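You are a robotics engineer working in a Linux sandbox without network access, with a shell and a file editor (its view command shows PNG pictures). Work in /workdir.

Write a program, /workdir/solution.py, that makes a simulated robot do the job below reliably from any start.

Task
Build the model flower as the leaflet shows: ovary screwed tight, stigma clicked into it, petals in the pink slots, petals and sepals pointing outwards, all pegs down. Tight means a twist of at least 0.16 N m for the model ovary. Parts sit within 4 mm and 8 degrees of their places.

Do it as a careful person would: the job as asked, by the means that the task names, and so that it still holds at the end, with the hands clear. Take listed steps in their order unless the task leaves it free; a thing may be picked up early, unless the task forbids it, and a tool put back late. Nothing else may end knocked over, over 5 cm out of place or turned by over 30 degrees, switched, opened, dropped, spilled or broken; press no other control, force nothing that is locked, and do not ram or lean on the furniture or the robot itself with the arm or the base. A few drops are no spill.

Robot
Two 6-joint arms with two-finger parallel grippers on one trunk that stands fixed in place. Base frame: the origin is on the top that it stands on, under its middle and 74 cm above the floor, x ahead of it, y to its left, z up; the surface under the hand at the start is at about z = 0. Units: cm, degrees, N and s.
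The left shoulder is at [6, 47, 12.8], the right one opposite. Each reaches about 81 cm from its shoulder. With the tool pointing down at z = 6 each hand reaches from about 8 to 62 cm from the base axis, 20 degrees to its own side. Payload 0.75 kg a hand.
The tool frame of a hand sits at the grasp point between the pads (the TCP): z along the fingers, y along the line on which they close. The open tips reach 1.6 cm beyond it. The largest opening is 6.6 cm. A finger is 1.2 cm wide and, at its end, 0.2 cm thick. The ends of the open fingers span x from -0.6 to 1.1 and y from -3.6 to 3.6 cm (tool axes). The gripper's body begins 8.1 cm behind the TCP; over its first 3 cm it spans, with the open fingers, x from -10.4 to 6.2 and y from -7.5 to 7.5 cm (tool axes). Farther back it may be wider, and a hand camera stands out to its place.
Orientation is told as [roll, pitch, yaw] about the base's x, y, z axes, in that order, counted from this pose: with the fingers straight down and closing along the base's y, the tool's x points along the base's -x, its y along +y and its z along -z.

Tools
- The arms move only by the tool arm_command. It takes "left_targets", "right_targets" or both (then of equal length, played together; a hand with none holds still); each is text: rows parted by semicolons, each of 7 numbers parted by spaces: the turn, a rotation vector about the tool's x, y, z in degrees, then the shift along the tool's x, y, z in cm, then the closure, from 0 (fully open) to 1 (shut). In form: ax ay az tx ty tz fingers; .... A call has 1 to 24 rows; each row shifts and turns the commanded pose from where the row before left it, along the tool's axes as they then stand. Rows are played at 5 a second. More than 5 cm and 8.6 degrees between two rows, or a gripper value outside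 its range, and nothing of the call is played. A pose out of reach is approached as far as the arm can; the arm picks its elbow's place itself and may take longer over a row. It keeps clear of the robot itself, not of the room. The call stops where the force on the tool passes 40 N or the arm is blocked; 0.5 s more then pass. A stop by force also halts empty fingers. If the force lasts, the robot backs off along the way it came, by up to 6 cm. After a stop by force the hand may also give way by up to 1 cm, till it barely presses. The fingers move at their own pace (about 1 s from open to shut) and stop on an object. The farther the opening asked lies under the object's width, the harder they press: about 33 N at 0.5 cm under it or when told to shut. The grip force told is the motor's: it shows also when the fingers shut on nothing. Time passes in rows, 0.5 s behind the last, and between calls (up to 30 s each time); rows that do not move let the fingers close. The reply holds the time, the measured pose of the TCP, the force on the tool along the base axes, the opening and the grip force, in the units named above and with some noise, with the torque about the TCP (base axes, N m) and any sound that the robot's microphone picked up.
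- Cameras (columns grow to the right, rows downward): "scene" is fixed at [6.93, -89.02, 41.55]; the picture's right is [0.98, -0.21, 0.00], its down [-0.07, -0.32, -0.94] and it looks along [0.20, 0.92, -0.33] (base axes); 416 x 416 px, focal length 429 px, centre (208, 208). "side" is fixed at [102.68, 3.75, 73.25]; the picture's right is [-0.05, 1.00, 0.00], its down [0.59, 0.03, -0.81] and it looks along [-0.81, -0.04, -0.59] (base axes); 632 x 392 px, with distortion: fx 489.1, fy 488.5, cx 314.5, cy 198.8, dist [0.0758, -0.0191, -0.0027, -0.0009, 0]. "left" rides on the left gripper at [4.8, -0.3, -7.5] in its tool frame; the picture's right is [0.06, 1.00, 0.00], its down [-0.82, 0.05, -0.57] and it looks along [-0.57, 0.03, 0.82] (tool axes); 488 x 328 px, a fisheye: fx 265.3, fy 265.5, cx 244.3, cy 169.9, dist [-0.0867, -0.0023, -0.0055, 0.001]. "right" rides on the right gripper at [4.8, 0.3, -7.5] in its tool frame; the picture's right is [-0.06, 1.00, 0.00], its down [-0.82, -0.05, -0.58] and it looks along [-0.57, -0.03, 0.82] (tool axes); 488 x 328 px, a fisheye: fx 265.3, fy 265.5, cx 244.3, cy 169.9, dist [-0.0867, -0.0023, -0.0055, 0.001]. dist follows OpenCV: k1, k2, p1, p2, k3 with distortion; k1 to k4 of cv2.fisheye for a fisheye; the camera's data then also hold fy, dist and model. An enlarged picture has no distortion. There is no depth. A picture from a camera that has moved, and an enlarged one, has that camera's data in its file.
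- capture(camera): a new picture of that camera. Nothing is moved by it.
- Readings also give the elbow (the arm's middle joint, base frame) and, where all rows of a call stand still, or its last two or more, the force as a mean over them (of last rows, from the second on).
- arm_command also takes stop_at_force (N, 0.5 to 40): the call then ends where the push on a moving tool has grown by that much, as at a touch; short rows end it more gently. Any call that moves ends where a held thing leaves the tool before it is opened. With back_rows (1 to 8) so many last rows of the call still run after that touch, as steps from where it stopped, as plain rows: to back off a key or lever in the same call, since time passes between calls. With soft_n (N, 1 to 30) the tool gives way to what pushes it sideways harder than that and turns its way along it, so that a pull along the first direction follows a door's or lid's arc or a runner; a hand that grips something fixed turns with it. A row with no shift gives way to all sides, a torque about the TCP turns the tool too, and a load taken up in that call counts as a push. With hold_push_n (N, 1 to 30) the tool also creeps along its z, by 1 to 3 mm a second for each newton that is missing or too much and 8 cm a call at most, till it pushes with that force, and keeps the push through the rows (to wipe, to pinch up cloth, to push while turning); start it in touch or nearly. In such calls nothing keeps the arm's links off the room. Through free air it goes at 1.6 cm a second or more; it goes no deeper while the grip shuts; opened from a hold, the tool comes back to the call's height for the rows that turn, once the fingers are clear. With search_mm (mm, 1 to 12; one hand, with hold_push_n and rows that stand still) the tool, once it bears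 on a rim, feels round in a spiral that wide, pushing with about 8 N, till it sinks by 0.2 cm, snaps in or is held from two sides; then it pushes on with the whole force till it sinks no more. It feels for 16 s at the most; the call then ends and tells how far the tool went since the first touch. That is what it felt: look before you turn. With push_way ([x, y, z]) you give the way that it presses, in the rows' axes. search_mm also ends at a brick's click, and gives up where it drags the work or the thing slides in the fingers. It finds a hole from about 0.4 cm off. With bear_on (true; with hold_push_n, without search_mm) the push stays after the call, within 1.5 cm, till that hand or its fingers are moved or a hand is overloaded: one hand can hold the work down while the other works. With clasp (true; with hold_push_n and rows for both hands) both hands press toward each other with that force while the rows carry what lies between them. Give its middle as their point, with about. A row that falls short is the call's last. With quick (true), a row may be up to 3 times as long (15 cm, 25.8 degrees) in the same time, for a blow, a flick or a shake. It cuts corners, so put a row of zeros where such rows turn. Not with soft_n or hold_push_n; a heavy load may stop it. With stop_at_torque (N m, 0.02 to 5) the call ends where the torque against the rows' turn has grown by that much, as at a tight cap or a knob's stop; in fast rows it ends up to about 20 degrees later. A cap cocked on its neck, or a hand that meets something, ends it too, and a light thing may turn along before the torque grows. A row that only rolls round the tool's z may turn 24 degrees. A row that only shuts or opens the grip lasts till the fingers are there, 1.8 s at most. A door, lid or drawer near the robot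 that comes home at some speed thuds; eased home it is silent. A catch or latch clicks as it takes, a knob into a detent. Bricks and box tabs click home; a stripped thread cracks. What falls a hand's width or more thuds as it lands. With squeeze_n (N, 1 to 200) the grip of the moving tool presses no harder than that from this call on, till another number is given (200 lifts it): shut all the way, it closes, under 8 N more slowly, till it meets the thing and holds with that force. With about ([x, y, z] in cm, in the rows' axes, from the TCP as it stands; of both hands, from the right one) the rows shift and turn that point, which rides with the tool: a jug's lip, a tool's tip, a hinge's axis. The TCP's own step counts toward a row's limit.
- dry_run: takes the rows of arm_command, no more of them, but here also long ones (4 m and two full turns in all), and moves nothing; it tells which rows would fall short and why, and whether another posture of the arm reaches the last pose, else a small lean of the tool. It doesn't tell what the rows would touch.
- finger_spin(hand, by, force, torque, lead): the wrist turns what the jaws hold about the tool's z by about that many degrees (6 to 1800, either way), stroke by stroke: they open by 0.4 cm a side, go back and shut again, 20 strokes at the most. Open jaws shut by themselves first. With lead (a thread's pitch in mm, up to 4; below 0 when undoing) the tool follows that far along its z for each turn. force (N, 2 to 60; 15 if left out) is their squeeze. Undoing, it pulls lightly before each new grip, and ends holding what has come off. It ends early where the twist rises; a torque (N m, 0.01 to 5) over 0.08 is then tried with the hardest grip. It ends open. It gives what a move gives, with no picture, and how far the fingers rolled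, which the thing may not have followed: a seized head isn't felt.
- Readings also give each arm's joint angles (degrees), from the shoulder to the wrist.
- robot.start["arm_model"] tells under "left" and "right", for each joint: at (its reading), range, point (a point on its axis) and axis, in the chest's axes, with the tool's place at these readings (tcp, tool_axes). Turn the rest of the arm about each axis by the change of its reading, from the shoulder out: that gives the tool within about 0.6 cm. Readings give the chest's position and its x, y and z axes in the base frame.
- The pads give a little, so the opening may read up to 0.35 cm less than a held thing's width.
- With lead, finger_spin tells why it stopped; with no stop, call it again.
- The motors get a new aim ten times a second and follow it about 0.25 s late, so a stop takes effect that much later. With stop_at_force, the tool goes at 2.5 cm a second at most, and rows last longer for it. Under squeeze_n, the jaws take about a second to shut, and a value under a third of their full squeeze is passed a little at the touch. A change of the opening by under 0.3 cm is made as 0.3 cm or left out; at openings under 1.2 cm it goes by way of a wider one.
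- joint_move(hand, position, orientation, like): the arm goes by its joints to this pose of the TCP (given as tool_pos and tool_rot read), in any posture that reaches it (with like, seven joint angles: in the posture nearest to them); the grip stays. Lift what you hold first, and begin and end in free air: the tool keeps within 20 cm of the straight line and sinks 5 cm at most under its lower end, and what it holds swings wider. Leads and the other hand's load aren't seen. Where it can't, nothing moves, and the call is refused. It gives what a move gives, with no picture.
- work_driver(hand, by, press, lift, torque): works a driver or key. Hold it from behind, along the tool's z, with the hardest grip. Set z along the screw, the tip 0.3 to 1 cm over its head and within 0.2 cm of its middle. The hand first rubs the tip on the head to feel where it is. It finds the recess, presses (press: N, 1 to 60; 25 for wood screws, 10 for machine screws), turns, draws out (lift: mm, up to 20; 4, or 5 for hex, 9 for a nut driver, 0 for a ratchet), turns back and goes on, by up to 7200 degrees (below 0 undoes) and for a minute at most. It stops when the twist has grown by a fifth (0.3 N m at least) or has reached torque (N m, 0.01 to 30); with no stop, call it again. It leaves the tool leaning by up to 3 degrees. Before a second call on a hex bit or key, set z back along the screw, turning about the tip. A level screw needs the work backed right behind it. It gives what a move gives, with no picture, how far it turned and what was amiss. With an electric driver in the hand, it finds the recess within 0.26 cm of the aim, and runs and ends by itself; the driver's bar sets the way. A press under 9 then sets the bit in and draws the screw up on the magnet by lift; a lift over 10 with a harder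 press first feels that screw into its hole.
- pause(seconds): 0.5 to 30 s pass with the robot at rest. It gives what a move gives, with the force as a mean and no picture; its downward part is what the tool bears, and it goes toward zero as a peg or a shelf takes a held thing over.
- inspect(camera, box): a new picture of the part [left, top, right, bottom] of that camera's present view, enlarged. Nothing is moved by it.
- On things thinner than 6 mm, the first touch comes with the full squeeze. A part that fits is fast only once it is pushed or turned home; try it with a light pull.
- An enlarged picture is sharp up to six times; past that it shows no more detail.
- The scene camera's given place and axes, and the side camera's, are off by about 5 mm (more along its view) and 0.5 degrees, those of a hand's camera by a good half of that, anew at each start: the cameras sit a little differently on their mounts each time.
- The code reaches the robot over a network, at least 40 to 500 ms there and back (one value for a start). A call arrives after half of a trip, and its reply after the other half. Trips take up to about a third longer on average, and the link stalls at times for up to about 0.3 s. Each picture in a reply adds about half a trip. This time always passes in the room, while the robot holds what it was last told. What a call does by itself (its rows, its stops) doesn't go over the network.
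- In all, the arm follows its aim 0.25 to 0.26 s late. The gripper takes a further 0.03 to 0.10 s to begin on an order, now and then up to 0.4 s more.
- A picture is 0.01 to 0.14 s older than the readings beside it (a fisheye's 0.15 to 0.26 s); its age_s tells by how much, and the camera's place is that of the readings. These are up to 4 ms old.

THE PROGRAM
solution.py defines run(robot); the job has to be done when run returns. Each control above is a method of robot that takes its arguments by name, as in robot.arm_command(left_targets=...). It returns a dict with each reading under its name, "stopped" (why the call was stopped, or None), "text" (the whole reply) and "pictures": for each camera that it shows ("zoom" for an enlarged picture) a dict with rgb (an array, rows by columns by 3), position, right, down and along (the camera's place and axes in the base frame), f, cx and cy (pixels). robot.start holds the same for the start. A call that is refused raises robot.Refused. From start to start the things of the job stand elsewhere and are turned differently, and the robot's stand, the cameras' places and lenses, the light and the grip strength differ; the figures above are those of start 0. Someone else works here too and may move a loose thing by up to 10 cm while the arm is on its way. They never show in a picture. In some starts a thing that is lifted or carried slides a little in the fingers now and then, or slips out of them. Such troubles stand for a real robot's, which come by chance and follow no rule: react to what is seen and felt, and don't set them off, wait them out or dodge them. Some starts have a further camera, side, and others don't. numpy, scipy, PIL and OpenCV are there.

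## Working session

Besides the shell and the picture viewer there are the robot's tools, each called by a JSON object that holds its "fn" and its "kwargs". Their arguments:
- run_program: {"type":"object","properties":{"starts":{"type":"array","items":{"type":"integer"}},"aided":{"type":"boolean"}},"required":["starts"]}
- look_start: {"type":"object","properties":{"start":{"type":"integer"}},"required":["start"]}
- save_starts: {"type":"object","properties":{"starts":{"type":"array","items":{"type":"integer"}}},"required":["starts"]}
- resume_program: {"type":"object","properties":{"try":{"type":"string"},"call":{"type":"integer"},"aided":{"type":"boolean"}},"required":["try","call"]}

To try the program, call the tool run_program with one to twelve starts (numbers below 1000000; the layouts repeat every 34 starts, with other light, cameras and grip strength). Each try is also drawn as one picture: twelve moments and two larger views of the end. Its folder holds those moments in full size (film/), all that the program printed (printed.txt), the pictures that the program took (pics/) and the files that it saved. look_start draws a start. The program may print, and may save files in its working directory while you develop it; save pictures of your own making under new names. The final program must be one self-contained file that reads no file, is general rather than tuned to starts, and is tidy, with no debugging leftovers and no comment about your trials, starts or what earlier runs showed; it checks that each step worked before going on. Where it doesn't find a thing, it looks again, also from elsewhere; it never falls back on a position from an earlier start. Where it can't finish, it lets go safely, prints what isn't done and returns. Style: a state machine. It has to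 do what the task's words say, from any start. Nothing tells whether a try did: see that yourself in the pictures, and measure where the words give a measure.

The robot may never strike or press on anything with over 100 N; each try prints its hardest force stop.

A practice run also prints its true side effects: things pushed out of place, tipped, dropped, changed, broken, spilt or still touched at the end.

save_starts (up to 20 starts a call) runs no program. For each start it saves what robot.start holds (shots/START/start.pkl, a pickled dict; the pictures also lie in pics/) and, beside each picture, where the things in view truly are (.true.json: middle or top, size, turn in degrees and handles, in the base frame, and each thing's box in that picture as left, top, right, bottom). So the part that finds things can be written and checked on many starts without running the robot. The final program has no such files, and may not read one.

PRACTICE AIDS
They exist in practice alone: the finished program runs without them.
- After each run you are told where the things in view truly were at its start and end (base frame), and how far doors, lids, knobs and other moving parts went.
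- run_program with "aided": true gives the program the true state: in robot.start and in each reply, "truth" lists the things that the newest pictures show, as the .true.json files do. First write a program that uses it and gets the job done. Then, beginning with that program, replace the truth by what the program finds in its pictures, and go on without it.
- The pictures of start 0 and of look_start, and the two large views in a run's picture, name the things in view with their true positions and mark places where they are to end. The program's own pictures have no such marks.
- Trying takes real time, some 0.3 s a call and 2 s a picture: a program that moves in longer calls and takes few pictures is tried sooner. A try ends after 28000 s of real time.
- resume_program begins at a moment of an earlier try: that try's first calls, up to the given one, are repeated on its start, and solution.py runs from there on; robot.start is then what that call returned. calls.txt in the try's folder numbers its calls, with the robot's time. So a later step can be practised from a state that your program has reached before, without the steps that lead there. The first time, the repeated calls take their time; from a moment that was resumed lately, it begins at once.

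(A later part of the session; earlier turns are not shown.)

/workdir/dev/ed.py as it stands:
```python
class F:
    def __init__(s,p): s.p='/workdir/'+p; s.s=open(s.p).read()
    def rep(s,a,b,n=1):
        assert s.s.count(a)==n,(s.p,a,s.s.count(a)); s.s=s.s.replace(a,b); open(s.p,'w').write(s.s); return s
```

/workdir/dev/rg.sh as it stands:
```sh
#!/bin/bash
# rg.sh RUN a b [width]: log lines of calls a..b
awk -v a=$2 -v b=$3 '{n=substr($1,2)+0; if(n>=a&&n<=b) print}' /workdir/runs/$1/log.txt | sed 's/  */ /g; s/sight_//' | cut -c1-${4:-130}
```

```bash
cd /workdir && ls && ls runs | tail -20 && cat dev/build.sh && cat dev/e7.py && wc -l src/*.py
```

```text
dev
log.txt
pics
runs
shots
solution.py
src
start0
view
041_start228
041_start235
041_start236
041_start237
042_start236
042_start237
042_start239
042_start241
042_start244
042_start246
042_start249
042_start251
042_start263
042_start264
042_start266
042_start268
043_start272
043_start275
043_start279
043_start288
#!/bin/bash
# build.sh            -> final program;  build.sh dev/x.py -> with hook and snippet
cd /workdir
if [ -n "$1" ]; then cat src/*.py dev/hook.py "$@" > solution.py; else cat src/*.py | grep -v '# DEV$' > solution.py; fi
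python3 -c "import ast;ast.parse(open('solution.py').read())" && wc -l solution.py
def STOP(job,state): return _R.t>1500
   156 src/a_geom.py
    93 src/b_shapes.py
    55 src/c_parts.py
   414 src/d_vision.py
   274 src/e_arm.py
   275 src/f_scene.py
   262 src/g_plan.py
   650 src/h_job.py
  2179 total
```

```bash
cd /workdir && dev/rg.sh 043_start272 490 570 | cut -c1-170 | head -120
```

```text
[490 763] opening 1.65
[490 763] CARRY
[490 763] SHIFTED [-2.39 5.34 0. ] -23.55
[491 763] held True pic 117 q 0.98 t 0.98 seen 0.80 n1 [-0.02 -0.02 -0.06 0.08 0.08 0.52]
[491 763] INSERT
[493 768] held True pic 118 q 0.95 t 0.91 seen 0.80 n1 [-0.11 0.01 0.02 -1.02 0.2 -1.27]
[493 768] stand True pic 118 q 0.88 t 0.88 seen 0.19 n4 [ 0.42 -6.03 -0.05 0.23 1.37 23.31]
[493 768] INSERT
[495 771] held False pic 119 q 0.83 t 0.68 seen 0.76 n31 [-0.11 -0.02 0.27 -0.05 -7.58 -0.14]
[495 771] stand True pic 119 q 0.70 t 0.70 seen 0.15 n1 [ 0.01 0.1 0.06 -0.03 0.02 -0.04]
[497 774] held True pic 120 q 1.00 t 1.00 seen 0.80 n1 [-0.02 -0.02 0.04 -0.41 -0.19 -0.45]
[497 774] stand True pic 120 q 0.93 t 0.93 seen 0.20 n1 [ 0.02 -0.02 -0. 0.09 0.01 0.12]
[497 774] ALIGN
[500 777] held True pic 121 q 0.79 t 0.76 seen 0.84 n22 [-0.07 -0.01 0.29 0.03 -6.73 -0.42]
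[500 777] stand True pic 121 q 0.77 t 0.77 seen 0.14 n1 [ 0.01 0.02 0.03 -0.17 -0.01 -0.37]
[506 784] trim 6 False [-0.08 0.55 -0.18 6.16 2.09 -0.62] -> [ 0.13 0.08 -0.06 2.33 -0.34 -0.71]
[507 784] held False pic 122 q 0.71 t 0.71 seen 0.78 n31 [-0.25 -0.04 0.42 -0.41 4.14 -0.81]
[507 784] stand True pic 122 q 0.97 t 0.95 seen 0.10 n1 [-0.08 0.02 -0.08 -0.11 -0.03 0.25]
[513 791] trim 6 False [ 0.05 0.04 -0.14 2.27 -0.44 -0.71] -> [-0.09 -0.06 -0.21 1.9 0.3 -1.06]
[514 791] held True pic 123 q 0.81 t 0.78 seen 0.82 n31 [-0.13 -0. -0.03 -0.33 5.9 -0.03]
[514 791] stand True pic 123 q 0.96 t 0.96 seen 0.09 n1 [ 0.02 0.02 0. -0.11 0.02 0.15]
[520 798] trim 6 False [ 0.01 -0.51 -0.26 -3.69 -0.9 -0.83] -> [-0.11 -0. 0.18 -1.98 -0.92 -0.42]
[521 798] held True pic 124 q 0.78 t 0.72 seen 0.84 n31 [ 0.01 -0.01 0.01 0.01 -10.03 -0.46]
[521 798] stand True pic 124 q 0.88 t 0.88 seen 0.12 n1 [ 0.02 -0.01 0.08 -0.09 0.01 -0.04]
[521 798] WITHDRAW
[522 801] INSERT
[525 808] held True pic 125 q 0.93 t 0.91 seen 0.79 n3 [-0.1 0.01 -0.14 0.56 11.03 0.57]
[525 808] stand True pic 125 q 0.98 t 0.97 seen 0.15 n1 [-0.04 0.03 0.04 0.01 0.02 0.58]
[525 808] INSERT
[528 815] held True pic 126 q 0.77 t 0.77 seen 0.80 n31 [-0.1 -0.04 0.26 -0.28 -0.94 0.02]
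[528 815] stand True pic 126 q 0.75 t 0.75 seen 0.12 n1 [ 0.08 -0.07 -0.03 -0.05 0.03 -0.34]
[528 815] ALIGN
[531 819] held True pic 127 q 0.85 t 0.73 seen 0.79 n31 [ 0. -0.01 0.21 -0.41 -8.73 -1.22]
[531 819] stand True pic 127 q 0.80 t 0.80 seen 0.15 n1 [-0.03 0.05 -0. -0.14 -0.07 -0.4 ]
[531 819] WITHDRAW
[532 822] INSERT
[534 824] held True pic 128 q 0.90 t 0.90 seen 0.79 n2 [-0.03 -0.01 -0.15 0.58 8.35 0.81]
[534 824] stand True pic 128 q 1.00 t 1.00 seen 0.15 n1 [-0.02 -0.11 -0.06 -0.06 0.01 -0.09]
[534 824] INSERT
[536 826] held True pic 129 q 0.88 t 0.82 seen 0.80 n31 [ 0.06 0.02 -0.09 0.26 0.31 0.35]
[536 826] stand True pic 129 q 0.74 t 0.74 seen 0.14 n1 [ 0.03 0.09 0.02 0.01 -0.01 0.15]
[536 826] ALIGN
[539 830] held True pic 130 q 0.85 t 0.67 seen 0.99 n31 [ 0.23 0.02 -0.43 0.33 -1.23 0.15]
[539 830] stand True pic 130 q 0.85 t 0.85 seen 0.14 n1 [-0. -0. 0.07 -0.01 -0.06 -0.11]
[543 836] trim 4 False [-1.09 1.31 -2.41 2.55 2.95 0.84] -> [-0.2 -0.71 -1.69 -1.95 0.17 -0.59]
[544 836] held False pic 131 q 0.52 t 0.52 seen 0.92 n31 [ 0.01 -0. 0. 0. 0.37 0. ]
[544 836] stand True pic 131 q 0.86 t 0.82 seen 0.16 n1 [-0.05 0.01 -0.12 -0.12 -0.02 0.12]
[546 840] trim 2 False [-0.25 -0.74 -1.81 -2.03 0.11 -0.6 ] -> [ 0.13 -1.03 -1.64 -2.25 0.15 -0.74]
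[547 840] held False pic 132 q 0.57 t 0.54 seen 0.97 n31 [ -0.46 0.01 -0.16 -0.13 -12.37 -0.38]
[547 840] stand True pic 132 q 0.86 t 0.82 seen 0.18 n1 [ 0.01 0.01 -0.05 -0.09 0.01 0.02]
[549 843] trim 2 False [ 0.13 -1.01 -1.7 -2.32 0.1 -0.73] -> [ 0.22 -1.12 -1.62 -1.07 0.49 -0.58]
[550 843] held False pic 133 q 0.57 t 0.57 seen 0.98 n31 [ 0.54 0. -0.39 0.07 -29.9 -0.59]
[550 843] stand True pic 133 q 0.88 t 0.84 seen 0.18 n1 [ 0. 0.01 0. -0.1 0.03 -0.03]
[552 847] trim 2 False [ 0.22 -1.11 -1.62 -1.16 0.44 -0.57] -> [ 0.24 -0.81 -1.7 -2.22 0.91 -0.72]
[552 847] SEAT
[555 852] stigma seated -2.28
[555 852] WITHDRAW
[556 854] INSERT
[558 856] held False pic 134 q 0.61 t 0.60 seen 0.91 n31 [ 0.48 -0. 0.04 -0.07 0.23 -0.11]
[558 856] stand False pic 134 q 0.51 t 0.35 seen 0.17 n4 [ 0. -0.03 0.22 -0.03 -0.14 0.64]
[560 859] held False pic 135 q 0.52 t 0.52 seen 0.90 n31 [ 0.49 0.01 0.52 0.02 1.65 -0.02]
[560 859] stand False pic 135 q 0.07 t 0.07 seen 0.30 n4 [ 11.87 -1.35 0.43 0.52 -1.29 -11.91]
[562 863] held False pic 136 q 0.57 t 0.57 seen 0.95 n31 [-0.13 0.01 0.11 0.11 26.49 -0.02]
[562 863] stand True pic 136 q 0.67 t 0.67 seen 0.14 n1 [ 0.04 0.06 -0.03 0.02 -0.1 0.41]
[562 863] GIVE_BACK
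[562 863] LAY_DOWN
[566 873] trim 2 False [-0.06 -0.26 -0.41 -0.08 -0.26 0.14] -> [-0. -0.19 -0.34 0.89 -2.19 -0.46]
[568 876] CHOOSE
[568 876] FETCH stigma [22.5 6.7 1.3] [1. 0. 0.] left 0/50 2.29 
```

```bash
cd /workdir && dev/rg.sh 043_start272 470 492 | cut -c1-170 | head -40; dev/rg.sh 043_start272 568 640 | cut -c1-170 | head -70; ls runs/043_start272 | grep -E 'o1(1[7-9]|2|3)' | head -60
```

```text
[472 733] part pic 114 q 0.91 t 0.91 seen 1.00 n1 [-0.08 -0.03 0.05 -0.82 -2.13 0.92]
[474 736] trim 0 True [ 0.12 -0.14 -0.01 0.16 -0.2 -0.09] -> [ 0.12 -0.14 -0.01 0.16 -0.2 -0.09]
[475 738] trim 0 True [ 0.03 0.06 0.04 0.22 -0.11 0.07] -> [ 0.03 0.06 0.04 0.22 -0.11 0.07]
[477 742] opening 1.65
[477 742] CARRY
[478 742] held True pic 115 q 0.99 t 0.99 seen 0.83 n1 [-0.07 -0.02 0. -0.03 0.56 0.34]
[478 742] LAY_DOWN
[481 749] trim 1 True [-0. 0.07 -0.35 -0.04 -0.03 -0.15] -> [-0.04 -0.05 0.01 -0.05 -0.03 0.14]
[483 752] CHOOSE
[483 752] FETCH stigma [ 16.6 -16.1 1. ] [ 1. 0. -0.] right 0/50 2.38 
[485 755] part pic 116 q 0.96 t 0.90 seen 1.00 n1 [-0.37 0.01 -0.04 0.07 4.32 -1.27]
[487 758] trim 0 True [ 0.05 -0.1 -0.05 -0.45 -0.27 0.28] -> [ 0.05 -0.1 -0.05 -0.45 -0.27 0.28]
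[488 760] trim 0 True [ 0.09 -0.13 0.06 -0.26 -0.19 -0.04] -> [ 0.09 -0.13 0.06 -0.26 -0.19 -0.04]
[490 763] opening 1.65
[490 763] CARRY
[490 763] SHIFTED [-2.39 5.34 0. ] -23.55
[491 763] held True pic 117 q 0.98 t 0.98 seen 0.80 n1 [-0.02 -0.02 -0.06 0.08 0.08 0.52]
[491 763] INSERT
[568 876] CHOOSE
[568 876] FETCH stigma [22.5 6.7 1.3] [1. 0. 0.] left 0/50 2.29 
[571 882] part pic 137 q 0.94 t 0.90 seen 1.00 n10 [-0.66 3.1 -1.12 40.3 3.16 -2.33]
[571 882] opening 4.98
[571 882] CHOOSE
[571 882] FETCH stigma [22.4 9.2 0.8] [1. 0. 0.] left 0/50 4.99 
[573 885] part pic 138 q 0.95 t 0.88 seen 1.00 n1 [-0.14 0.06 -0.07 0.06 -0.35 -0.94]
[575 889] trim 0 True [-0.06 -0.02 0.06 0.06 -0.25 0.33] -> [-0.06 -0.02 0.06 0.06 -0.25 0.33]
[576 891] trim 0 True [-0.06 0.09 -0.02 0.17 -0.26 0.09] -> [-0.06 0.09 -0.02 0.17 -0.26 0.09]
[578 894] opening 1.65
[578 894] CARRY
[579 894] held True pic 139 q 0.99 t 0.99 seen 0.79 n1 [-0. -0. 0.03 -0.89 -0.4 -0.85]
[579 894] INSERT
[582 902] held True pic 140 q 0.93 t 0.88 seen 0.75 n1 [ 0. 0. -0. -0.03 0.27 -0.1 ]
[582 902] stand True pic 140 q 0.91 t 0.91 seen 0.08 n1 [-0.03 0.06 0.13 0.07 0.05 0.38]
[582 902] ALIGN
[585 904] held True pic 141 q 0.97 t 0.96 seen 0.79 n1 [ 0. -0. -0. 0.06 -0.12 -0.03]
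[585 904] stand True pic 141 q 0.75 t 0.75 seen 0.13 n1 [ 0.01 -0. 0.15 0.08 -0.04 -0.34]
[586 906] trim 1 True [ 0.09 -0.31 -0.15 0.08 -0.12 -0.69] -> [-0.03 0.05 -0.24 0.49 0.27 0.11]
[586 906] SEAT
[589 910] stigma seated 0.16
[591 913] VERIFY
[592 913] stand True pic 142 q 0.82 t 0.82 seen 0.27 n1 [ 0.04 -0.08 -0.15 0.16 -0.54 -0.04]
[592 913] fitted stigma True pic 142 q 0.92 t 0.80 seen 0.98 n1 [-0.04 0.05 0.38 -0.27 -0.51 -0.12]
[592 913] CHOOSE
[592 913] PRESS
[594 915] stand True pic 143 q 0.83 t 0.83 seen 0.32 n1 [ 0.02 0.04 -0.04 0.02 -0.3 0.07]
[594 915] fitted stigma True pic 143 q 0.88 t 0.72 seen 0.98 n1 [-0.02 0.04 0.41 -0.32 -0.19 1.84]
[601 928] trim 4 True [-0.15 0.06 0.2 0.3 -0.27 0.05] -> [-0.06 0.04 -0.08 -0.19 -0.37 0.08]
[603 930] push 2.0 [ 0.05 -0.1 7.92] 1.14
[604 932] push -0.5 [-0.01 -0.16 7.55] 1.14
[605 933] push 3.1 [-0. -0.13 7.46] 1.14
[606 934] push 4.9 [-0. -0.13 7.46] 1.14
[607 935] push 8.6 [ 0.02 -0.1 7.44] 1.14
[608 936] push 11.5 [ 0.03 -0.1 7.43] 1.14
[609 937] SOUND heard: snap
[609 937] push 13.1 [-0.01 -0.09 7.35] 1.14
[612 942] CHOOSE
[612 942] FETCH stamen [ 41.7 -21.8 4.8] [-0. 0. 1.] right 0/0 0.04 
[614 946] part pic 144 q 0.98 t 0.94 seen 0.97 n1 [-0.29 -0.2 -0.21 0.19 -0.16 -0.26]
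[616 949] trim 0 True [-0. -0.02 -0.03 0.03 -0.01 -0.19] -> [-0. -0.02 -0.03 0.03 -0.01 -0.19]
[620 953] trim 3 True [ 0.08 0.08 0.23 0.06 -0.1 -0.1 ] -> [-0.03 -0.05 -0.08 -0.41 0.56 0.01]
[622 957] opening 1.18
[622 957] CARRY
[623 957] held True pic 145 q 1.00 t 1.00 seen 0.84 n1 [-0.01 -0.03 -0.14 -0.99 0.29 0.28]
[623 957] INSERT
[625 960] held True pic 146 q 0.99 t 0.99 seen 0.82 n1 [-0.01 0.01 0.01 0.05 0.05 0.04]
[625 960] stand True pic 146 q 0.85 t 0.85 seen 0.46 n1 [ 0.01 0.02 0.06 -0.02 -0.01 0.19]
[625 960] ALIGN
[628 963] held True pic 147 q 0.99 t 0.99 seen 0.82 n1 [ 0.01 -0. -0.01 0.07 -0.03 0.04]
[628 963] stand True pic 147 q 0.91 t 0.91 seen 0.38 n1 [-0.04 0.02 -0.05 0.09 -0.02 0. ]
[634 969] trim 6 False [-0.08 -0.33 -0.81 -1.27 0.74 -0.24] -> [ 0.02 0.22 0.03 0.06 0.16 -0.06]
[635 969] held True pic 148 q 0.97 t 0.97 seen 0.81 n1 [-0. -0. 0.01 0.1 0.02 0.04]
[635 969] stand True pic 148 q 0.88 t 0.88 seen 0.37 n1 [-0.05 -0.02 0. 0.11 -0.04 -0.05]
o117_held.jpg
o118_held.jpg
o118_stand.jpg
o119_held.jpg
o119_stand.jpg
o120_held.jpg
o120_stand.jpg
o121_held.jpg
o121_stand.jpg
o122_held.jpg
o122_stand.jpg
o123_held.jpg
o123_stand.jpg
o124_held.jpg
o124_stand.jpg
o125_held.jpg
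o125_stand.jpg
o126_held.jpg
o126_stand.jpg
o127_held.jpg
o127_stand.jpg
o128_held.jpg
o128_stand.jpg
o129_held.jpg
o129_stand.jpg
o130_held.jpg
o130_stand.jpg
o131_held.jpg
o131_stand.jpg
o132_held.jpg
o132_stand.jpg
o133_held.jpg
o133_stand.jpg
o134_held.jpg
o134_stand.jpg
o135_held.jpg
o135_stand.jpg
o136_held.jpg
o136_stand.jpg
o137_part.jpg
o138_part.jpg
o139_held.jpg
```

```bash
cd /workdir && cat src/h_job.py
```

```text
# ---------------------------------------------------------------- the job

# Views of the flower: how far the hand leans out, swings aside and is spun.
DISC_VIEWS = [(0, 0, 0), (10, 22, -70), (35, -10, -135), (20, -22, -30), (5, -20, 70), (30, 20, 135)]
# Views of one side of the table: the tool's x, y and z, and its heading.
TABLE_VIEWS = [(14, 22, 26, 0), (14, 22, 26, 40), (34, 40, 26, 80), (29, 46, 22, 120), (39, 10, 26, 180)]
# Where a foot is aimed after it has missed its seat so many times, along the hand's x and y.
NUDGES = [(0, 0), (0.1, 0), (-0.12, 0), (0, 0.12), (0, -0.12), (0.22, 0)]
HOVER = 0.6  # how high a foot hangs over its seat while it is aimed
TIGHT = 0.16  # N m


def viewpoint(arm, target, lean, swing, spin, distance=25):
    """Joint angles from which the hand's camera looks at a point, or None."""
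    sight = apply(arm.mount, distance * unit([0, -0.3, 1]))
    for more in range(0, 40, 8):
        R = (rot_z(azimuth(target - arm.chain.shoulder)) @ rot([swing * arm.side, 0, 0]) @ rot_y(-lean - more)
             @ rot_z(spin * arm.side) @ FINGERS_DOWN)
        q = arm.solve(pose(R, target - R @ sight))
        if q is not None:
            return q
    return None


class Job:
    """A state machine: each state is a method that returns the next one, or None at the end."""

    def __init__(self, robot):
        self.robot = robot
        self.arms = [Arm(robot, hand) for hand in HANDS]
        self.scene = Scene(self.arms)
        self.arm, self.parked = self.arms[1], set()
        self.plan = self.held = None
        self.calibrated = self.tight = self.clicked = self.inspected = False
        self.drags = [0.09]
        self.visits, self.abandoned = collections.Counter(), set()

    def run(self):
        state = self.calibrate
        while state is not None:
            state = self.step(state)

    def step(self, state):
        """Runs one state. A stopped move, a refused call or any other fault leads to recovery."""
        self.visits[state.__name__] += 1
        try:
            return state()
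        except Exception as trouble:
            print("interrupted:", repr(trouble))
            print("" if isinstance(trouble, Stopped) else "FAULT " + _tb.format_exc())  # DEV
            return self.recover if self.visits["recover"] < 30 else self.finish

    # Getting about

    def travel(self, goal, arm=None):
        arm = arm or self.arm
        if goal is None:
            raise Stopped("out of reach")
        if not arm.sure:
            arm.regain_aim()
        load = apply(self.held, self.plan.part.kind.coarse) if self.is_loaded(arm) else np.zeros((0, 3))
        self.parked.discard(arm)
        arm.follow(Room(self.scene).route(arm, goal, load), 7.0 if self.is_loaded(arm) else 9.0)

    def park(self, arm):
        if arm not in self.parked:
            self.travel(arm.chain.inverse(pose(FINGERS_DOWN, [24, arm.side * 44, 27])), arm)
            self.parked.add(arm)

    def arms_in_turn(self):
        return sorted(self.arms, key=lambda arm: arm is not self.arm)

    def use(self, arm):
        """Makes this the working arm; the other one gets out of its way."""
        self.park(self.arms[1 - self.arms.index(arm)])
        self.arm = arm

    def is_loaded(self, arm):
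        return self.held is not None and arm is self.plan.pick.arm

    def holding(self):
        width = self.plan.pick.grasp.width
        return max(0.15, width - 0.6) < self.arm.opening < width + 0.35

    def let_go(self, width, back=5.0):
        """Opens the fingers round something of this width and draws the hand back."""
        arm = self.arm
        arm.grip(max(arm.opening, width) + 2 * RELEASE)
        self.held = None
        away = within_reach(arm, arm.tool @ shift(-back * EZ))
        arm.follow([arm.backed(1.5), arm.backed(back) if away is None else away], 3.0)

    # Looking

    def held_shape(self):
        """The held part's shape; a soft part is as much thinner as the fingers' opening tells."""
        shape, share = self.plan.part.kind.shape, (self.arm.opening + 0.08) / self.plan.pick.grasp.width
        return shape.squashed(self.held[1, :3], share) if 0.5 < share < 0.93 else shape

    def with_load(self, view):
        view.blockers = fingers_at(self.arm.tool, self.arm.opening)
        if self.is_loaded(self.arm):
            view.blockers.append((self.held_shape(), self.arm.tool @ self.held))
        return view

    def search_stand(self, view, least=0.6):
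        """Fit of the disc wherever a view shows it, or None if that fit deserves less than the least trust."""
        scene = self.scene
        yaws = range(0, 72, 6) if scene.stand is None else azimuth(scene.stand[:3, 0]) + np.arange(-36, 36, 6)
        looks = Looks([MARKS, DISC], ["green", "yellow", "pink"], [EZ], yaws, 0.5, True, scene.flower())
        places = grid(np.arange(10, 54, 1.0), np.arange(-22, 23, 1.0), [DISC_LEVEL]).reshape(-1, 3)
        fit = Search(looks, [view], []).sweep(places, looks.usual)
        return fit if fit.trust(*MARKS.tints) >= least else None

    def find_stand(self):
        """Looks for the stand from several places above the table, with an empty hand."""
        self.use(next(arm for arm in self.arms_in_turn() if not self.is_loaded(arm)))
        for x, y, spin in ((30, 0, 0), (30, -10, 60), (30, 10, -60), (38, 0, -120), (22, 0, 0)):
            q = viewpoint(self.arm, np.array([x, y, self.scene.top()]), 5, 0, spin, 28)
            if q is not None:
                self.travel(q)
                guess = self.search_stand(self.arm.look(), 0)
                fit = self.search_stand(self.arm.zoom(apply(guess.pose, DISC.vertices), 4))
                if fit:
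                    self.scene.stand = fit.pose
                    return True
        return False

    def sight_stand(self, view, reach):
        """Corrects the stand's pose by a view; tells whether that shows it."""
        scene = self.scene
        doubt = reach, reach, 0.2, 0.5, 0.5, 3 * reach
        fit = Fit([MARKS, DISC], scene.stand, [view], reach, doubt, riders=scene.flower())
        if fit.trust(*MARKS.tints) < 0.45:
            fit = self.search_stand(view)
        if fit:
            scene.stand = fit.pose
        return fit is not None

    def view_flower(self, pad=2.5):
        points = apply(self.scene.stand, DISC.vertices)
        if self.is_loaded(self.arm):
            points = np.vstack([points, apply(self.arm.tool @ self.held, self.plan.part.kind.coarse)])
        return self.with_load(self.arm.zoom(points, pad))

    def watch_flower(self):
        """A view of the flower: from here, or else from where the stand is found."""
        for _ in range(3):
            view = self.view_flower()
            if self.sight_stand(view, 0.7):
                return view
            self.find_stand()
        raise Stopped("the stand is not to be seen")

    def sight_part(self, part):
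        """The pose of a loose part from a close view, or None if it is not about where it was."""
        kind, others = part.kind, self.scene.things(part)
        view = self.arm.zoom(apply(part.pose, kind.coarse), 1.5)
        fit = Fit([kind.shape], part.pose, [view], 0.7, (0.4, 0.4, 0.4, 6, 6, 6), others)
        if fit.quality < 0.8:
            other = self.scene.search(kind, [view], part).fit_at(apply(part.pose, kind.looks.anchor), kind.looks.usual)
            other = Fit([kind.shape], other.pose, [view], 0.7, others=others)
            fit = other if other.merit > fit.merit + 0.1 else fit
        return fit.pose if fit.quality > 0.65 else None

    def sight_held(self, view, reach):
        """Corrects the pose of the held part, which may have slid; tells whether the view shows it down to its foot."""
        tool, shape, held = self.arm.tool, self.held_shape(), self.held
        flower = [(fitted, self.scene.stand @ T) for fitted, T in self.scene.flower()]
        view.blockers = fingers_at(tool, self.arm.opening)

        def fit_from(guess, reach):
            fit = Fit([shape], tool @ guess, [view], reach, np.array([0.5, 0.15, 0.5, 3, 10, 3]) * reach, flower,
                      pivot=inv(guess) @ shift(PAD), lenience=0.25)
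            return fit, fit.trust(shape.tints[0])

        best, trust = fit_from(held, reach)
        for x, z, angle in itertools.product((0, 0.6, -0.6), (0, 0.6), (0, 14, -14, 32, -32)):
            if trust > 0.75 or best.quality > 0.9:
                break
            fit, other = fit_from(shift(PAD) @ twist([x, 0, z, 0, angle, 0]) @ shift(-PAD) @ held, 0.5)
            if other > max(trust, 0.6) + 0.12 and view.cover(shape, fit.pose) > 0.75 * view.cover(shape, best.pose):
                best, trust = fit, other
        if trust > 0.6:
            self.held = inv(tool) @ best.pose
        self.with_load(view)
        return trust > 0.6

    def sight_fitted(self, part, views):
        """Whether the views show a fitted part in its seat; None if they hardly show that place."""
        place = self.scene.stand @ part.pose
        fit = Fit([part.kind.shape], place, views, 0.5, (0.3, 0.3, 0.5, 6, 6, 6), self.scene.things(part), play=0.03)
        return None if fit.seen < 0.15 else bool(fit.quality > 0.55 and part.kind.sits(fit.pose, place))

    def take_stock(self, views, side):
        """Brings the scene up to date with the views of one side of the table."""
        scene = self.scene
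        if scene.leaflet is None:
            scene.leaflet = find_leaflet(views)
        space = grid(np.arange(10, 52, 1.0), side * np.arange(12, 52, 1.0), [BOARD_LEVEL])
        others = [(shape, T) for shape, T in scene.things() if shape is not BOARD]
        for fit in itertools.islice(Search(BOARD_LOOKS, views, others).finds(space, BOARD_LOOKS.usual), 1):
            scene.boards = [board for board in scene.boards if side * board[1, 3] < 0]
            scene.boards.append(pose(rot_z(azimuth(fit.pose[:3, 0])), [*fit.pose[:2, 3], BOARD_LEVEL]))
        for part in [part for part in scene.loose if side * part.centre[1] > 0]:
            fit = Fit([part.kind.shape], part.pose, views, 0.5, others=scene.things(part), play=0.25)
            if fit.seen > 0.25 and fit.quality < 0.45:
                scene.loose.remove(part)
        for kind in KINDS.values():
            levels = [0.8, 1.8, 2.8, 3.8] + ([kind.looks.anchor[2] + BOARD_LEVEL] if kind.is_round else [])
            self.search_for(kind, views, grid(np.arange(-8, 56, 0.6), side * np.arange(-9, 64, 0.6), levels))

    def search_for(self, kind, views, space):
        scene = self.scene
        if scene.missing(kind):
            finds = scene.search(kind, views).finds(space, kind.looks.usual)
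            for fit in itertools.islice(finds, scene.missing(kind)):
                scene.adopt(kind, fit.pose)

    # States: getting to know the scene

    def calibrate(self):
        """Finds the stand and learns from views of it where the hands and their cameras truly are."""
        scene, sightings, misfit = self.scene, [], 0
        scene.stand = None
        for arm in self.arms:
            arm.offsets, arm.mount = np.zeros(6), MOUNTS[arm.hand]
        for arm in self.arms[::-1]:
            self.use(arm)
            if scene.stand is None and not self.find_stand():
                break
            for way in DISC_VIEWS:
                q = viewpoint(arm, scene.stand[:3, 3], *way)
                if q is not None:
                    self.travel(q)
                    view = self.view_flower()
                    fit = self.search_stand(view)
                    if fit:
                        fit = Fit([MARKS, DISC], fit.pose, [view], 0.1, (3, 3, 3, 30, 30, 30))
                        sightings.append((arm, arm.read, inv(view.place) @ fit.pose))
                        scene.stand, misfit = calibrate(self.arms, sightings)
            if sum(sighting[0] is arm for sighting in sightings) < 4 or misfit > 2.5:
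                break
        else:
            self.calibrated = True
            return self.survey
        return self.calibrate if self.visits["calibrate"] < 5 else self.finish

    def survey(self):
        """Looks over the table for the boards, the leaflet and the parts whose places aren't known."""
        scene, rounds = self.scene, self.visits["survey"] - 1
        wanted = [kind for kind in KINDS.values() if kind not in self.abandoned]
        for arm in self.arms_in_turn():
            if any(scene.missing(kind) for kind in wanted):
                self.use(arm)
                views = []
                for x, y, z, yaw in TABLE_VIEWS:
                    yaw += (0, 25, -20, 45, 12, -35)[rounds % 6]
                    q = within_reach(arm, pose(rot_z(-arm.side * yaw) @ rot_y(15) @ FINGERS_DOWN, [x, arm.side * y, z]))
                    if q is not None:
                        self.travel(q)
                        if arm.opening < 6:
                            arm.grip(6.6)
                        views.append(arm.look())
                self.take_stock(views, arm.side)
        return self.inspect if rounds and any(scene.missing(kind) for kind in wanted) else self.choose

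    def inspect(self):
        """Looks at the flower from several sides. Parts that don't sit right count as loose again."""
        scene, views = self.scene, []
        self.use(min(self.arms, key=lambda arm: np.linalg.norm(scene.stand[:3, 3] - arm.chain.shoulder)))
        for way in DISC_VIEWS[:3] + DISC_VIEWS[4:]:
            q = viewpoint(self.arm, scene.stand[:3, 3] + 2 * EZ, *way, 28)
            if q is not None:
                self.travel(q)
                if self.arm.opening < 6:
                    self.arm.grip(6.6)
                views.append((self.watch_flower(), scene.stand))
        for view, stand in views:
            view.place = scene.stand @ inv(stand) @ view.place
        views = [view for view, _ in views]
        scene.fitted = [part for part in scene.fitted if self.sight_fitted(part, views) is not False]
        around = np.arange(-14, 14.1, 0.6)
        for kind in KINDS.values():
            self.search_for(kind, views, scene.stand[:3, 3] + grid(around, around, np.arange(0.6, 9, 1.1)))
        self.inspected = True
        return self.choose

    def choose(self):
        """Plans the next move of the first step of the leaflet that isn't done."""
        scene = self.scene
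        if self.visits["choose"] > 120:
            return self.finish
        for kind in KINDS.values():
            if kind in self.abandoned:
                continue
            if scene.free_seats(kind):
                self.plan = Planner(scene, kind).choose() if any(part.kind is kind for part in scene.loose) else None
                if self.plan is not None and self.plan.part.moves < 8:
                    return self.fetch
                self.visits[kind] += 1
                if self.visits[kind] < 5:
                    scene.loose = [part for part in scene.loose if part.kind is not kind]
                    return self.survey
                self.abandoned |= {kind, KINDS["stigma"]} if kind.name == "ovary" else {kind}
< truncated lines 308-328 >
...e self.choose
        part.pose = scene.settled(kind, seen)
        moves = moves_at(kind, part.pose, [Move(0, arm, grasp)], True)
        moves = [move for move in moves if (np.array(gap(move.tool, pick.tool)) < (1.5, 14)).all()]
        move = plan_reach(Room(scene, part), sorted(moves, key=lambda move: gap(move.tool, pick.tool)[1])[:1])
        if move.cost > pick.cost + 5:
            return self.choose
        ideal = shift(seen[:3, 3] - part.pose[:3, 3]) @ move.tool
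        tool = pick.tool = off_table(ideal, grasp.width + 2 * SLACK)
        arm.grip(grasp.width + 2 * SLACK)
        arm.line(tool @ shift([0, 0, -2.0]))
        arm.trim(tool @ shift([0, 0, -2.0]), PAD, (0.25, 0.5, 2.5), 2)
        arm.line(tool, 1.5)
        arm.trim(tool, PAD, (0.16, 0.16, 2.0), 3)
        error = untwist(shift(-PAD) @ inv(arm.tool) @ ideal @ shift(PAD)) * [1, 0, 1, 0, 1, 0]
        arm.grip(0, squeeze_n=kind.squeeze)
        if not self.holding():
            part.failures.append(pick)
            self.let_go(grasp.width)
            return self.choose
        self.held = shift(PAD) @ twist(error) @ shift(-PAD) @ inv(grasp.tool)
        self.inspected = False
        scene.loose.remove(part)
        arm.line(shift(3 * EZ) @ arm.tool, 1.5)
        return self.carry

    def carry(self):
        """Makes sure of the held part and decides where it goes."""
        arm, plan, kind = self.arm, self.plan, self.plan.part.kind
        if not self.holding():
            return self.lost
        self.sight_held(arm.zoom(apply(arm.tool @ self.held, kind.coarse), 1.0), 0.5)
        return self.lay_down if plan.seat is None else self.insert

    def lost(self):
        """The part has left the hand, or hangs in it by the wrong end and is set free where it came from."""
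        print("lost a", self.plan.part.kind.name)
        self.arm.grip(0)
        if self.arm.opening > 0.15:
            self.travel(within_reach(self.arm, shift(2.5 * EZ) @ self.plan.pick.tool))
            self.let_go(self.plan.pick.grasp.width)
        self.held = None
        return self.survey

    def resting_tool(self):
        """The tool's pose for laying the held part down: at the planned spot, at another, or where it came from."""
        scene, pick, part = self.scene, self.plan.pick, self.plan.part
        hold = Move(0, self.arm, Grasp(inv(self.held), pick.grasp.width))

        def spots():
            yield self.plan.spot
            planner = Planner(scene, part.kind)
            yield planner.relay(part, [hold], planner.prospects()).spot
            yield pick.tool @ inv(pick.grasp.tool)

        self.plan.approaches += 1
        for spot in spots() if self.plan.approaches < 3 else []:
            move = Move() if spot is None else plan_reach(Room(scene), moves_at(part.kind, spot, [hold]))
            if move.cost < NEVER:
                return move.tool
        return shift(0.8 * EZ) @ pick.tool

    def lay_down(self):
        """Lays the held part on the table."""
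        scene, arm, part = self.scene, self.arm, self.plan.part
        kind, tool = part.kind, self.resting_tool()
        self.travel(within_reach(arm, shift(3 * EZ) @ tool))
        if not self.holding():
            return self.lost
        arm.line(shift(0.3 * EZ) @ tool, 1.5)
        arm.trim(shift(-0.1 * EZ) @ tool, apply(self.held, kind.shape.centre), (0.6, 0.15, 3.0), 2)
        part.pose = scene.settled(kind, arm.tool @ self.held)
        self.let_go(self.plan.pick.grasp.width)
        scene.loose.append(part)
        return self.choose

    def seat_move(self):
        """The move that fits the held part: into the planned seat if that is about as good as any, else the best."""
        room, kind = Room(self.scene), self.plan.part.kind
        grasp = Grasp(inv(self.held), self.plan.pick.grasp.width)
        options = [(plan_seat(room, kind, seat, self.arm, grasp, 0.1), seat) for seat in self.scene.free_seats(kind)]
        move, self.plan.seat = min(options, key=lambda option: option[0].cost - 8 * (option[1] is self.plan.seat))
        return move

    def above(self, q):
        """Joint angles that lift the held part from where it is at q to above the flower."""
        lowest = apply(self.arm.chain.forward(q) @ self.held, self.plan.part.kind.coarse)[:, 2].min()
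        return self.arm.lifted(q, self.scene.top() + 1.8 - lowest)

    def has_shifted(self, stand, held):
        """Whether the stand or the held part is too far from this pose for the planned move."""
        return ((np.array(gap(stand, self.scene.stand)) > (1.2, 8)).any()
                or (self.plan.part.kind.apart(held, self.held) > (0.6, 7)).any())

    def insert(self):
        """Takes the held part over the flower, and checks where that stands and how the part is held."""
        scene, plan, arm = self.scene, self.plan, self.plan.pick.arm
        self.use(arm)
        move, stand, held = self.seat_move(), scene.stand, self.held
        plan.approaches += 1
        if move.cost >= NEVER or plan.misses >= len(NUDGES) or plan.approaches > 12:
            return self.give_back
        hover, held_seen, stand_seen = self.above(arm.solve(move.tool)), False, False
        for swing in (0, 7, -7):
            self.travel(hover + swing * WAIST)
            if not self.holding():
                return self.lost
            view = self.view_flower()
            held_seen |= self.sight_held(view, 0.25)
            stand_seen |= self.sight_stand(view, 0.7)
            if held_seen and stand_seen:
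                break
        if not (held_seen and (stand_seen or self.find_stand())):
            return self.give_back
        if self.has_shifted(stand, held):
            return self.insert
        if not stand_seen:
            self.use(arm)
            self.travel(hover)
        plan.place = scene.stand @ inv(stand) @ move.tool @ held
        return self.align

    def give_back(self):
        """The part can't be fitted as it is held, so it is laid down to be taken anew."""
        self.use(self.plan.pick.arm)
        self.plan.part.failures.append(self.plan.pick)
        self.plan.seat, self.plan.spot, self.plan.approaches = None, None, 0
        return self.lay_down

    def entry(self):
        """Joint angles with the held part's foot just above its seat.

        From there the shoulder alone takes the part straight down, without jerks from other joints.
        Near full stretch the part leans a little within the play of its seat, so that the elbow stays bent.
        """
        arm, kind = self.arm, self.plan.part.kind
        place = self.scene.stand @ self.plan.seat
        if kind.is_round:
            place = frame(place[:3, 2], self.plan.place[:3, 0], place[:3, 3])
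        tool, (ahead, aside) = place @ inv(self.held), NUDGES[self.plan.misses]
        nudge = ahead * np.cross(EZ, tool[:3, 1]) + aside * tool[:3, 1]
        foot = apply(place, kind.foot)
        axis = np.cross(unit((foot - arm.chain.shoulder) * [1, 1, 0]), EZ)
        target = foot + nudge + 0.7 * kind.depth * EZ
        for lean in np.arange(0, 3.1, 0.25):
            middle = arm.chain.inverse(pose(rot(lean * axis), target) @ shift(-foot) @ tool)
            if arm.bend(middle) > 35:
                break
        if arm.bend(middle) < 22:
            raise Stopped("out of reach")
        return arm.lifted(middle, 0.3 * kind.depth + HOVER)

    def align(self):
        """Brings the part's foot right over its seat by what the hand's camera sees."""
        scene, arm, kind = self.scene, self.arm, self.plan.part.kind
        stand, held, entry = scene.stand, self.held, self.entry()
        arm.regain_aim()
        arm.follow([self.above(entry), arm.lifted(entry, 0.4)], 3.0)
        for _ in range(4):
            if not self.holding():
                return self.lost
            points = np.vstack([apply(scene.stand, MARKS.vertices), apply(arm.tool @ self.held, kind.coarse)])
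            view = arm.zoom(points, 1.2)
            self.sight_held(view, 0.25)
            self.sight_stand(view, 0.3)
            if self.has_shifted(stand, held):
                return self.withdraw
            goal, foot = arm.chain.forward(self.entry()), apply(self.held, kind.foot)
            away = np.linalg.norm(arm.miss(arm.joints, goal, foot)[:2])
            if arm.trim(goal, foot, (0.08, 0.3, 1.8)) and away < 0.5:
                break
        return self.seat

    def withdraw(self):
        """Lifts the held part clear of the flower, for a new approach."""
        self.arm.follow([self.above(self.arm.joints)], 2.0, False)
        return self.insert

    def seat(self):
        """Lowers the part and bears on it lightly. It is in its seat if it stops at the seat's depth."""
        scene, arm, part, kind = self.scene, self.arm, self.plan.part, self.plan.part.kind

        def height():
            return apply(inv(scene.stand) @ arm.tool @ self.held, kind.foot)[2] - apply(self.plan.seat, kind.foot)[2]

        arm.heard = ""
        arm.lower(height() + 0.45)
        if height() < kind.depth - 0.3:
            arm.push(3)
            arm.relax()
        print(kind.name, "seated", round(height(), 2))  # DEV
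        if not -0.45 < height() < 0.7:
            self.plan.misses += 1
            return self.withdraw
        part.pose = self.plan.seat
        scene.fitted.append(part)
        self.tight &= kind.name != "ovary"
        self.clicked &= kind.name != "stigma"
        self.let_go(self.plan.pick.grasp.width)
        return self.verify

    def verify(self):
        """Looks whether the part that was just let go sits right; in doubt, the whole flower is looked over."""
        return self.choose if self.sight_fitted(self.plan.part, [self.watch_flower()]) else self.inspect

    # States: making the ovary and the stigma fast

    def regrip(self, part, height, opening, squeeze, share=0.0):
        """Takes a new grip, from above, on a part in the middle of the flower.

        The grip is taken at a share of the way round the part. Gives the rest of that way, or None without a grip;
        it runs a little lower, so that the hand follows a thread and doesn't lift the stand.
        """
        self.arm.grip(max(opening, self.arm.opening))
        view = self.watch_flower()
        if not self.inspected and self.sight_fitted(part, [view]) is False:
            return None
        self.inspected = False
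        arm, path = plan_stroke(self.arms_in_turn(), self.scene.stand[:3, 3] + height * EZ)
        path = path[int(share * len(path)):]
        tool = arm.chain.forward(path[0])
        self.use(arm)
        arm.set_opening(opening)
        if gap(arm.tool, tool)[0] > 1.5:
            self.travel(within_reach(arm, shift(5 * EZ) @ tool))
            arm.line(tool, 2.0)
        else:
            self.travel(path[0])
        arm.trim(tool, PAD[2] * EZ, (0.1, 0.25, 1.5), 4)
        arm.grip(0, squeeze_n=squeeze)
        return [arm.lifted(q, -0.35) for q in path[1:]] if arm.opening > 0.5 else None

    def screw(self):
        """Turns the ovary by one stroke, in a grip so light that it slips before the stand would turn."""
        path = self.regrip(self.scene.fitted_one("ovary"), 1.55, 5.8, 12)
        if path is None or self.visits["screw"] >= 40:
            self.let_go(3.6)
            return self.inspect
        try:
            self.arm.follow(path, 9.0 if len(path) > 100 else 5.0, False, 0, stop_at_torque=0.1)
        except Stopped:
            return self.tighten
        if self.arm.torque > np.median(self.drags) + 0.12:
            return self.tighten
        self.drags.append(self.arm.torque)
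        return self.screw

    def tighten(self):
        """Turns the ovary in small steps and a firm grip until the twist, friction aside, is well over TIGHT."""
        twists = []
        for q in (self.regrip(self.scene.fitted_one("ovary"), 1.55, 5.8, 22) or [])[:12]:
            self.arm.follow([q], 3.0, False, 0)
            twists.append(self.arm.torque - np.median(self.drags))
            print("twist", round(twists[-1], 2), np.round(self.drags, 2))  # DEV
            if twists[-1] > 2 * TIGHT or sum(twist > 1.25 * TIGHT for twist in twists) == 4:
                self.tight = True
                self.let_go(3.6)
                return self.choose
        return self.screw

    def press(self):
        """Pushes the stigma down, with the fingertips over its collar, until it clicks or bears a light pull."""
        stigma = self.scene.fitted_one("stigma")
        self.clicked = "snap" in self.arm.heard or "click" in self.arm.heard
        if self.clicked:
            return self.choose
        if self.regrip(stigma, 6.2, 3.2, 200, 0.5) is None:
            self.let_go(1.8)
            return self.inspect
        arm = self.arm
        for _ in range(16):
            arm.push(2)
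            self.clicked = "snap" in arm.heard or "click" in arm.heard
            print("push", arm.bearing, (arm.tool[:3, 3] - self.scene.stand[:3, 3]).round(2), arm.opening)  # DEV
            if self.clicked or arm.bearing > 36:
                break
        arm.relax()
        if not self.clicked:
            level = arm.tool[2, 3]
            arm.lower(-0.7)
            self.clicked = arm.tool[2, 3] < level + 0.3
            arm.lower(0.7)
        self.let_go(2.0, 6.5)
        return self.choose

    # States: trouble and the end

    def recover(self):
        """Gets the hand free after an interrupted move, which may also have shifted the flower."""
        arm = min(self.arms_in_turn(), key=lambda arm: arm.sure)
        if not self.is_loaded(arm):
            arm.grip(arm.opening + 1.2)
        if arm.read[2] > 20:
            start = arm.joints if self.is_loaded(arm) else arm.backed(1.5)
            arm.follow([start, arm.lifted(start, 4)], 2.0, free=False)
        arm.regain_aim()
        if not self.calibrated:
            return self.calibrate
        if self.plan is not None:
            self.plan.part.failures.append(self.plan.pick)
            self.plan.misses += 1
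        if self.held is None:
            return self.inspect
        self.use(self.plan.pick.arm)
        return self.carry

    def finish(self):
        """Lets go of whatever is still held, moves the hands clear and tells what isn't done."""
        chores = [self.lay_down] if self.held is not None else []
        for chore in chores + [lambda arm=arm: self.park(arm) for arm in self.arms_in_turn()]:
            try:
                chore()
            except Exception as trouble:
                print("interrupted:", repr(trouble))
        undone = [f"{len(self.scene.free_seats(kind))} {kind.name} not fitted"
                  for kind in KINDS.values() if self.scene.free_seats(kind)]
        undone += ["ovary not tight"] * (not self.tight) + ["stigma not clicked in"] * (not self.clicked)
        print("not done: " + ", ".join(undone) if undone else "the flower is built")
        return None


def run(robot):
    Job(robot).run()
```

```bash
cd /workdir && R=runs/043_start272; python3 dev/mont.py /tmp/m.jpg 4 330 $R/o117_held.jpg $R/o119_held.jpg $R/o120_held.jpg $R/o121_held.jpg $R/o124_held.jpg $R/o130_held.jpg $R/o131_held.jpg $R/o134_held.jpg; sed -n 305,330p src/h_job.py
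```

```text
                    scene.loose = [part for part in scene.loose if part.kind is not kind]
                    return self.survey
                self.abandoned |= {kind, KINDS["stigma"]} if kind.name == "ovary" else {kind}
            elif kind.name == "ovary" and not self.tight and self.visits["screw"] < 40:
                return self.screw
            elif kind.name == "stigma" and not self.clicked and self.visits["press"] < 4:
                return self.press
        return self.finish if self.inspected or self.visits["inspect"] > 12 else self.inspect

    # States: moving a part

    def fetch(self):
        """Looks at the chosen part from close by, and takes it."""
        scene, part, pick = self.scene, self.plan.part, self.plan.pick
        arm, grasp, kind = pick.arm, pick.grasp, part.kind
        part.moves += 1
        self.use(arm)
        arm.set_opening(grasp.wide)
        self.travel(arm.solve(pick.tool @ STANDOFF))
        seen = self.sight_part(part)
        if seen is None:
            scene.loose.remove(part)
            self.visits["vanished"] += 1
            return self.survey if self.visits["vanished"] < 12 else self.choose
        part.pose = scene.settled(kind, seen)
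        moves = moves_at(kind, part.pose, [Move(0, arm, grasp)], True)
```

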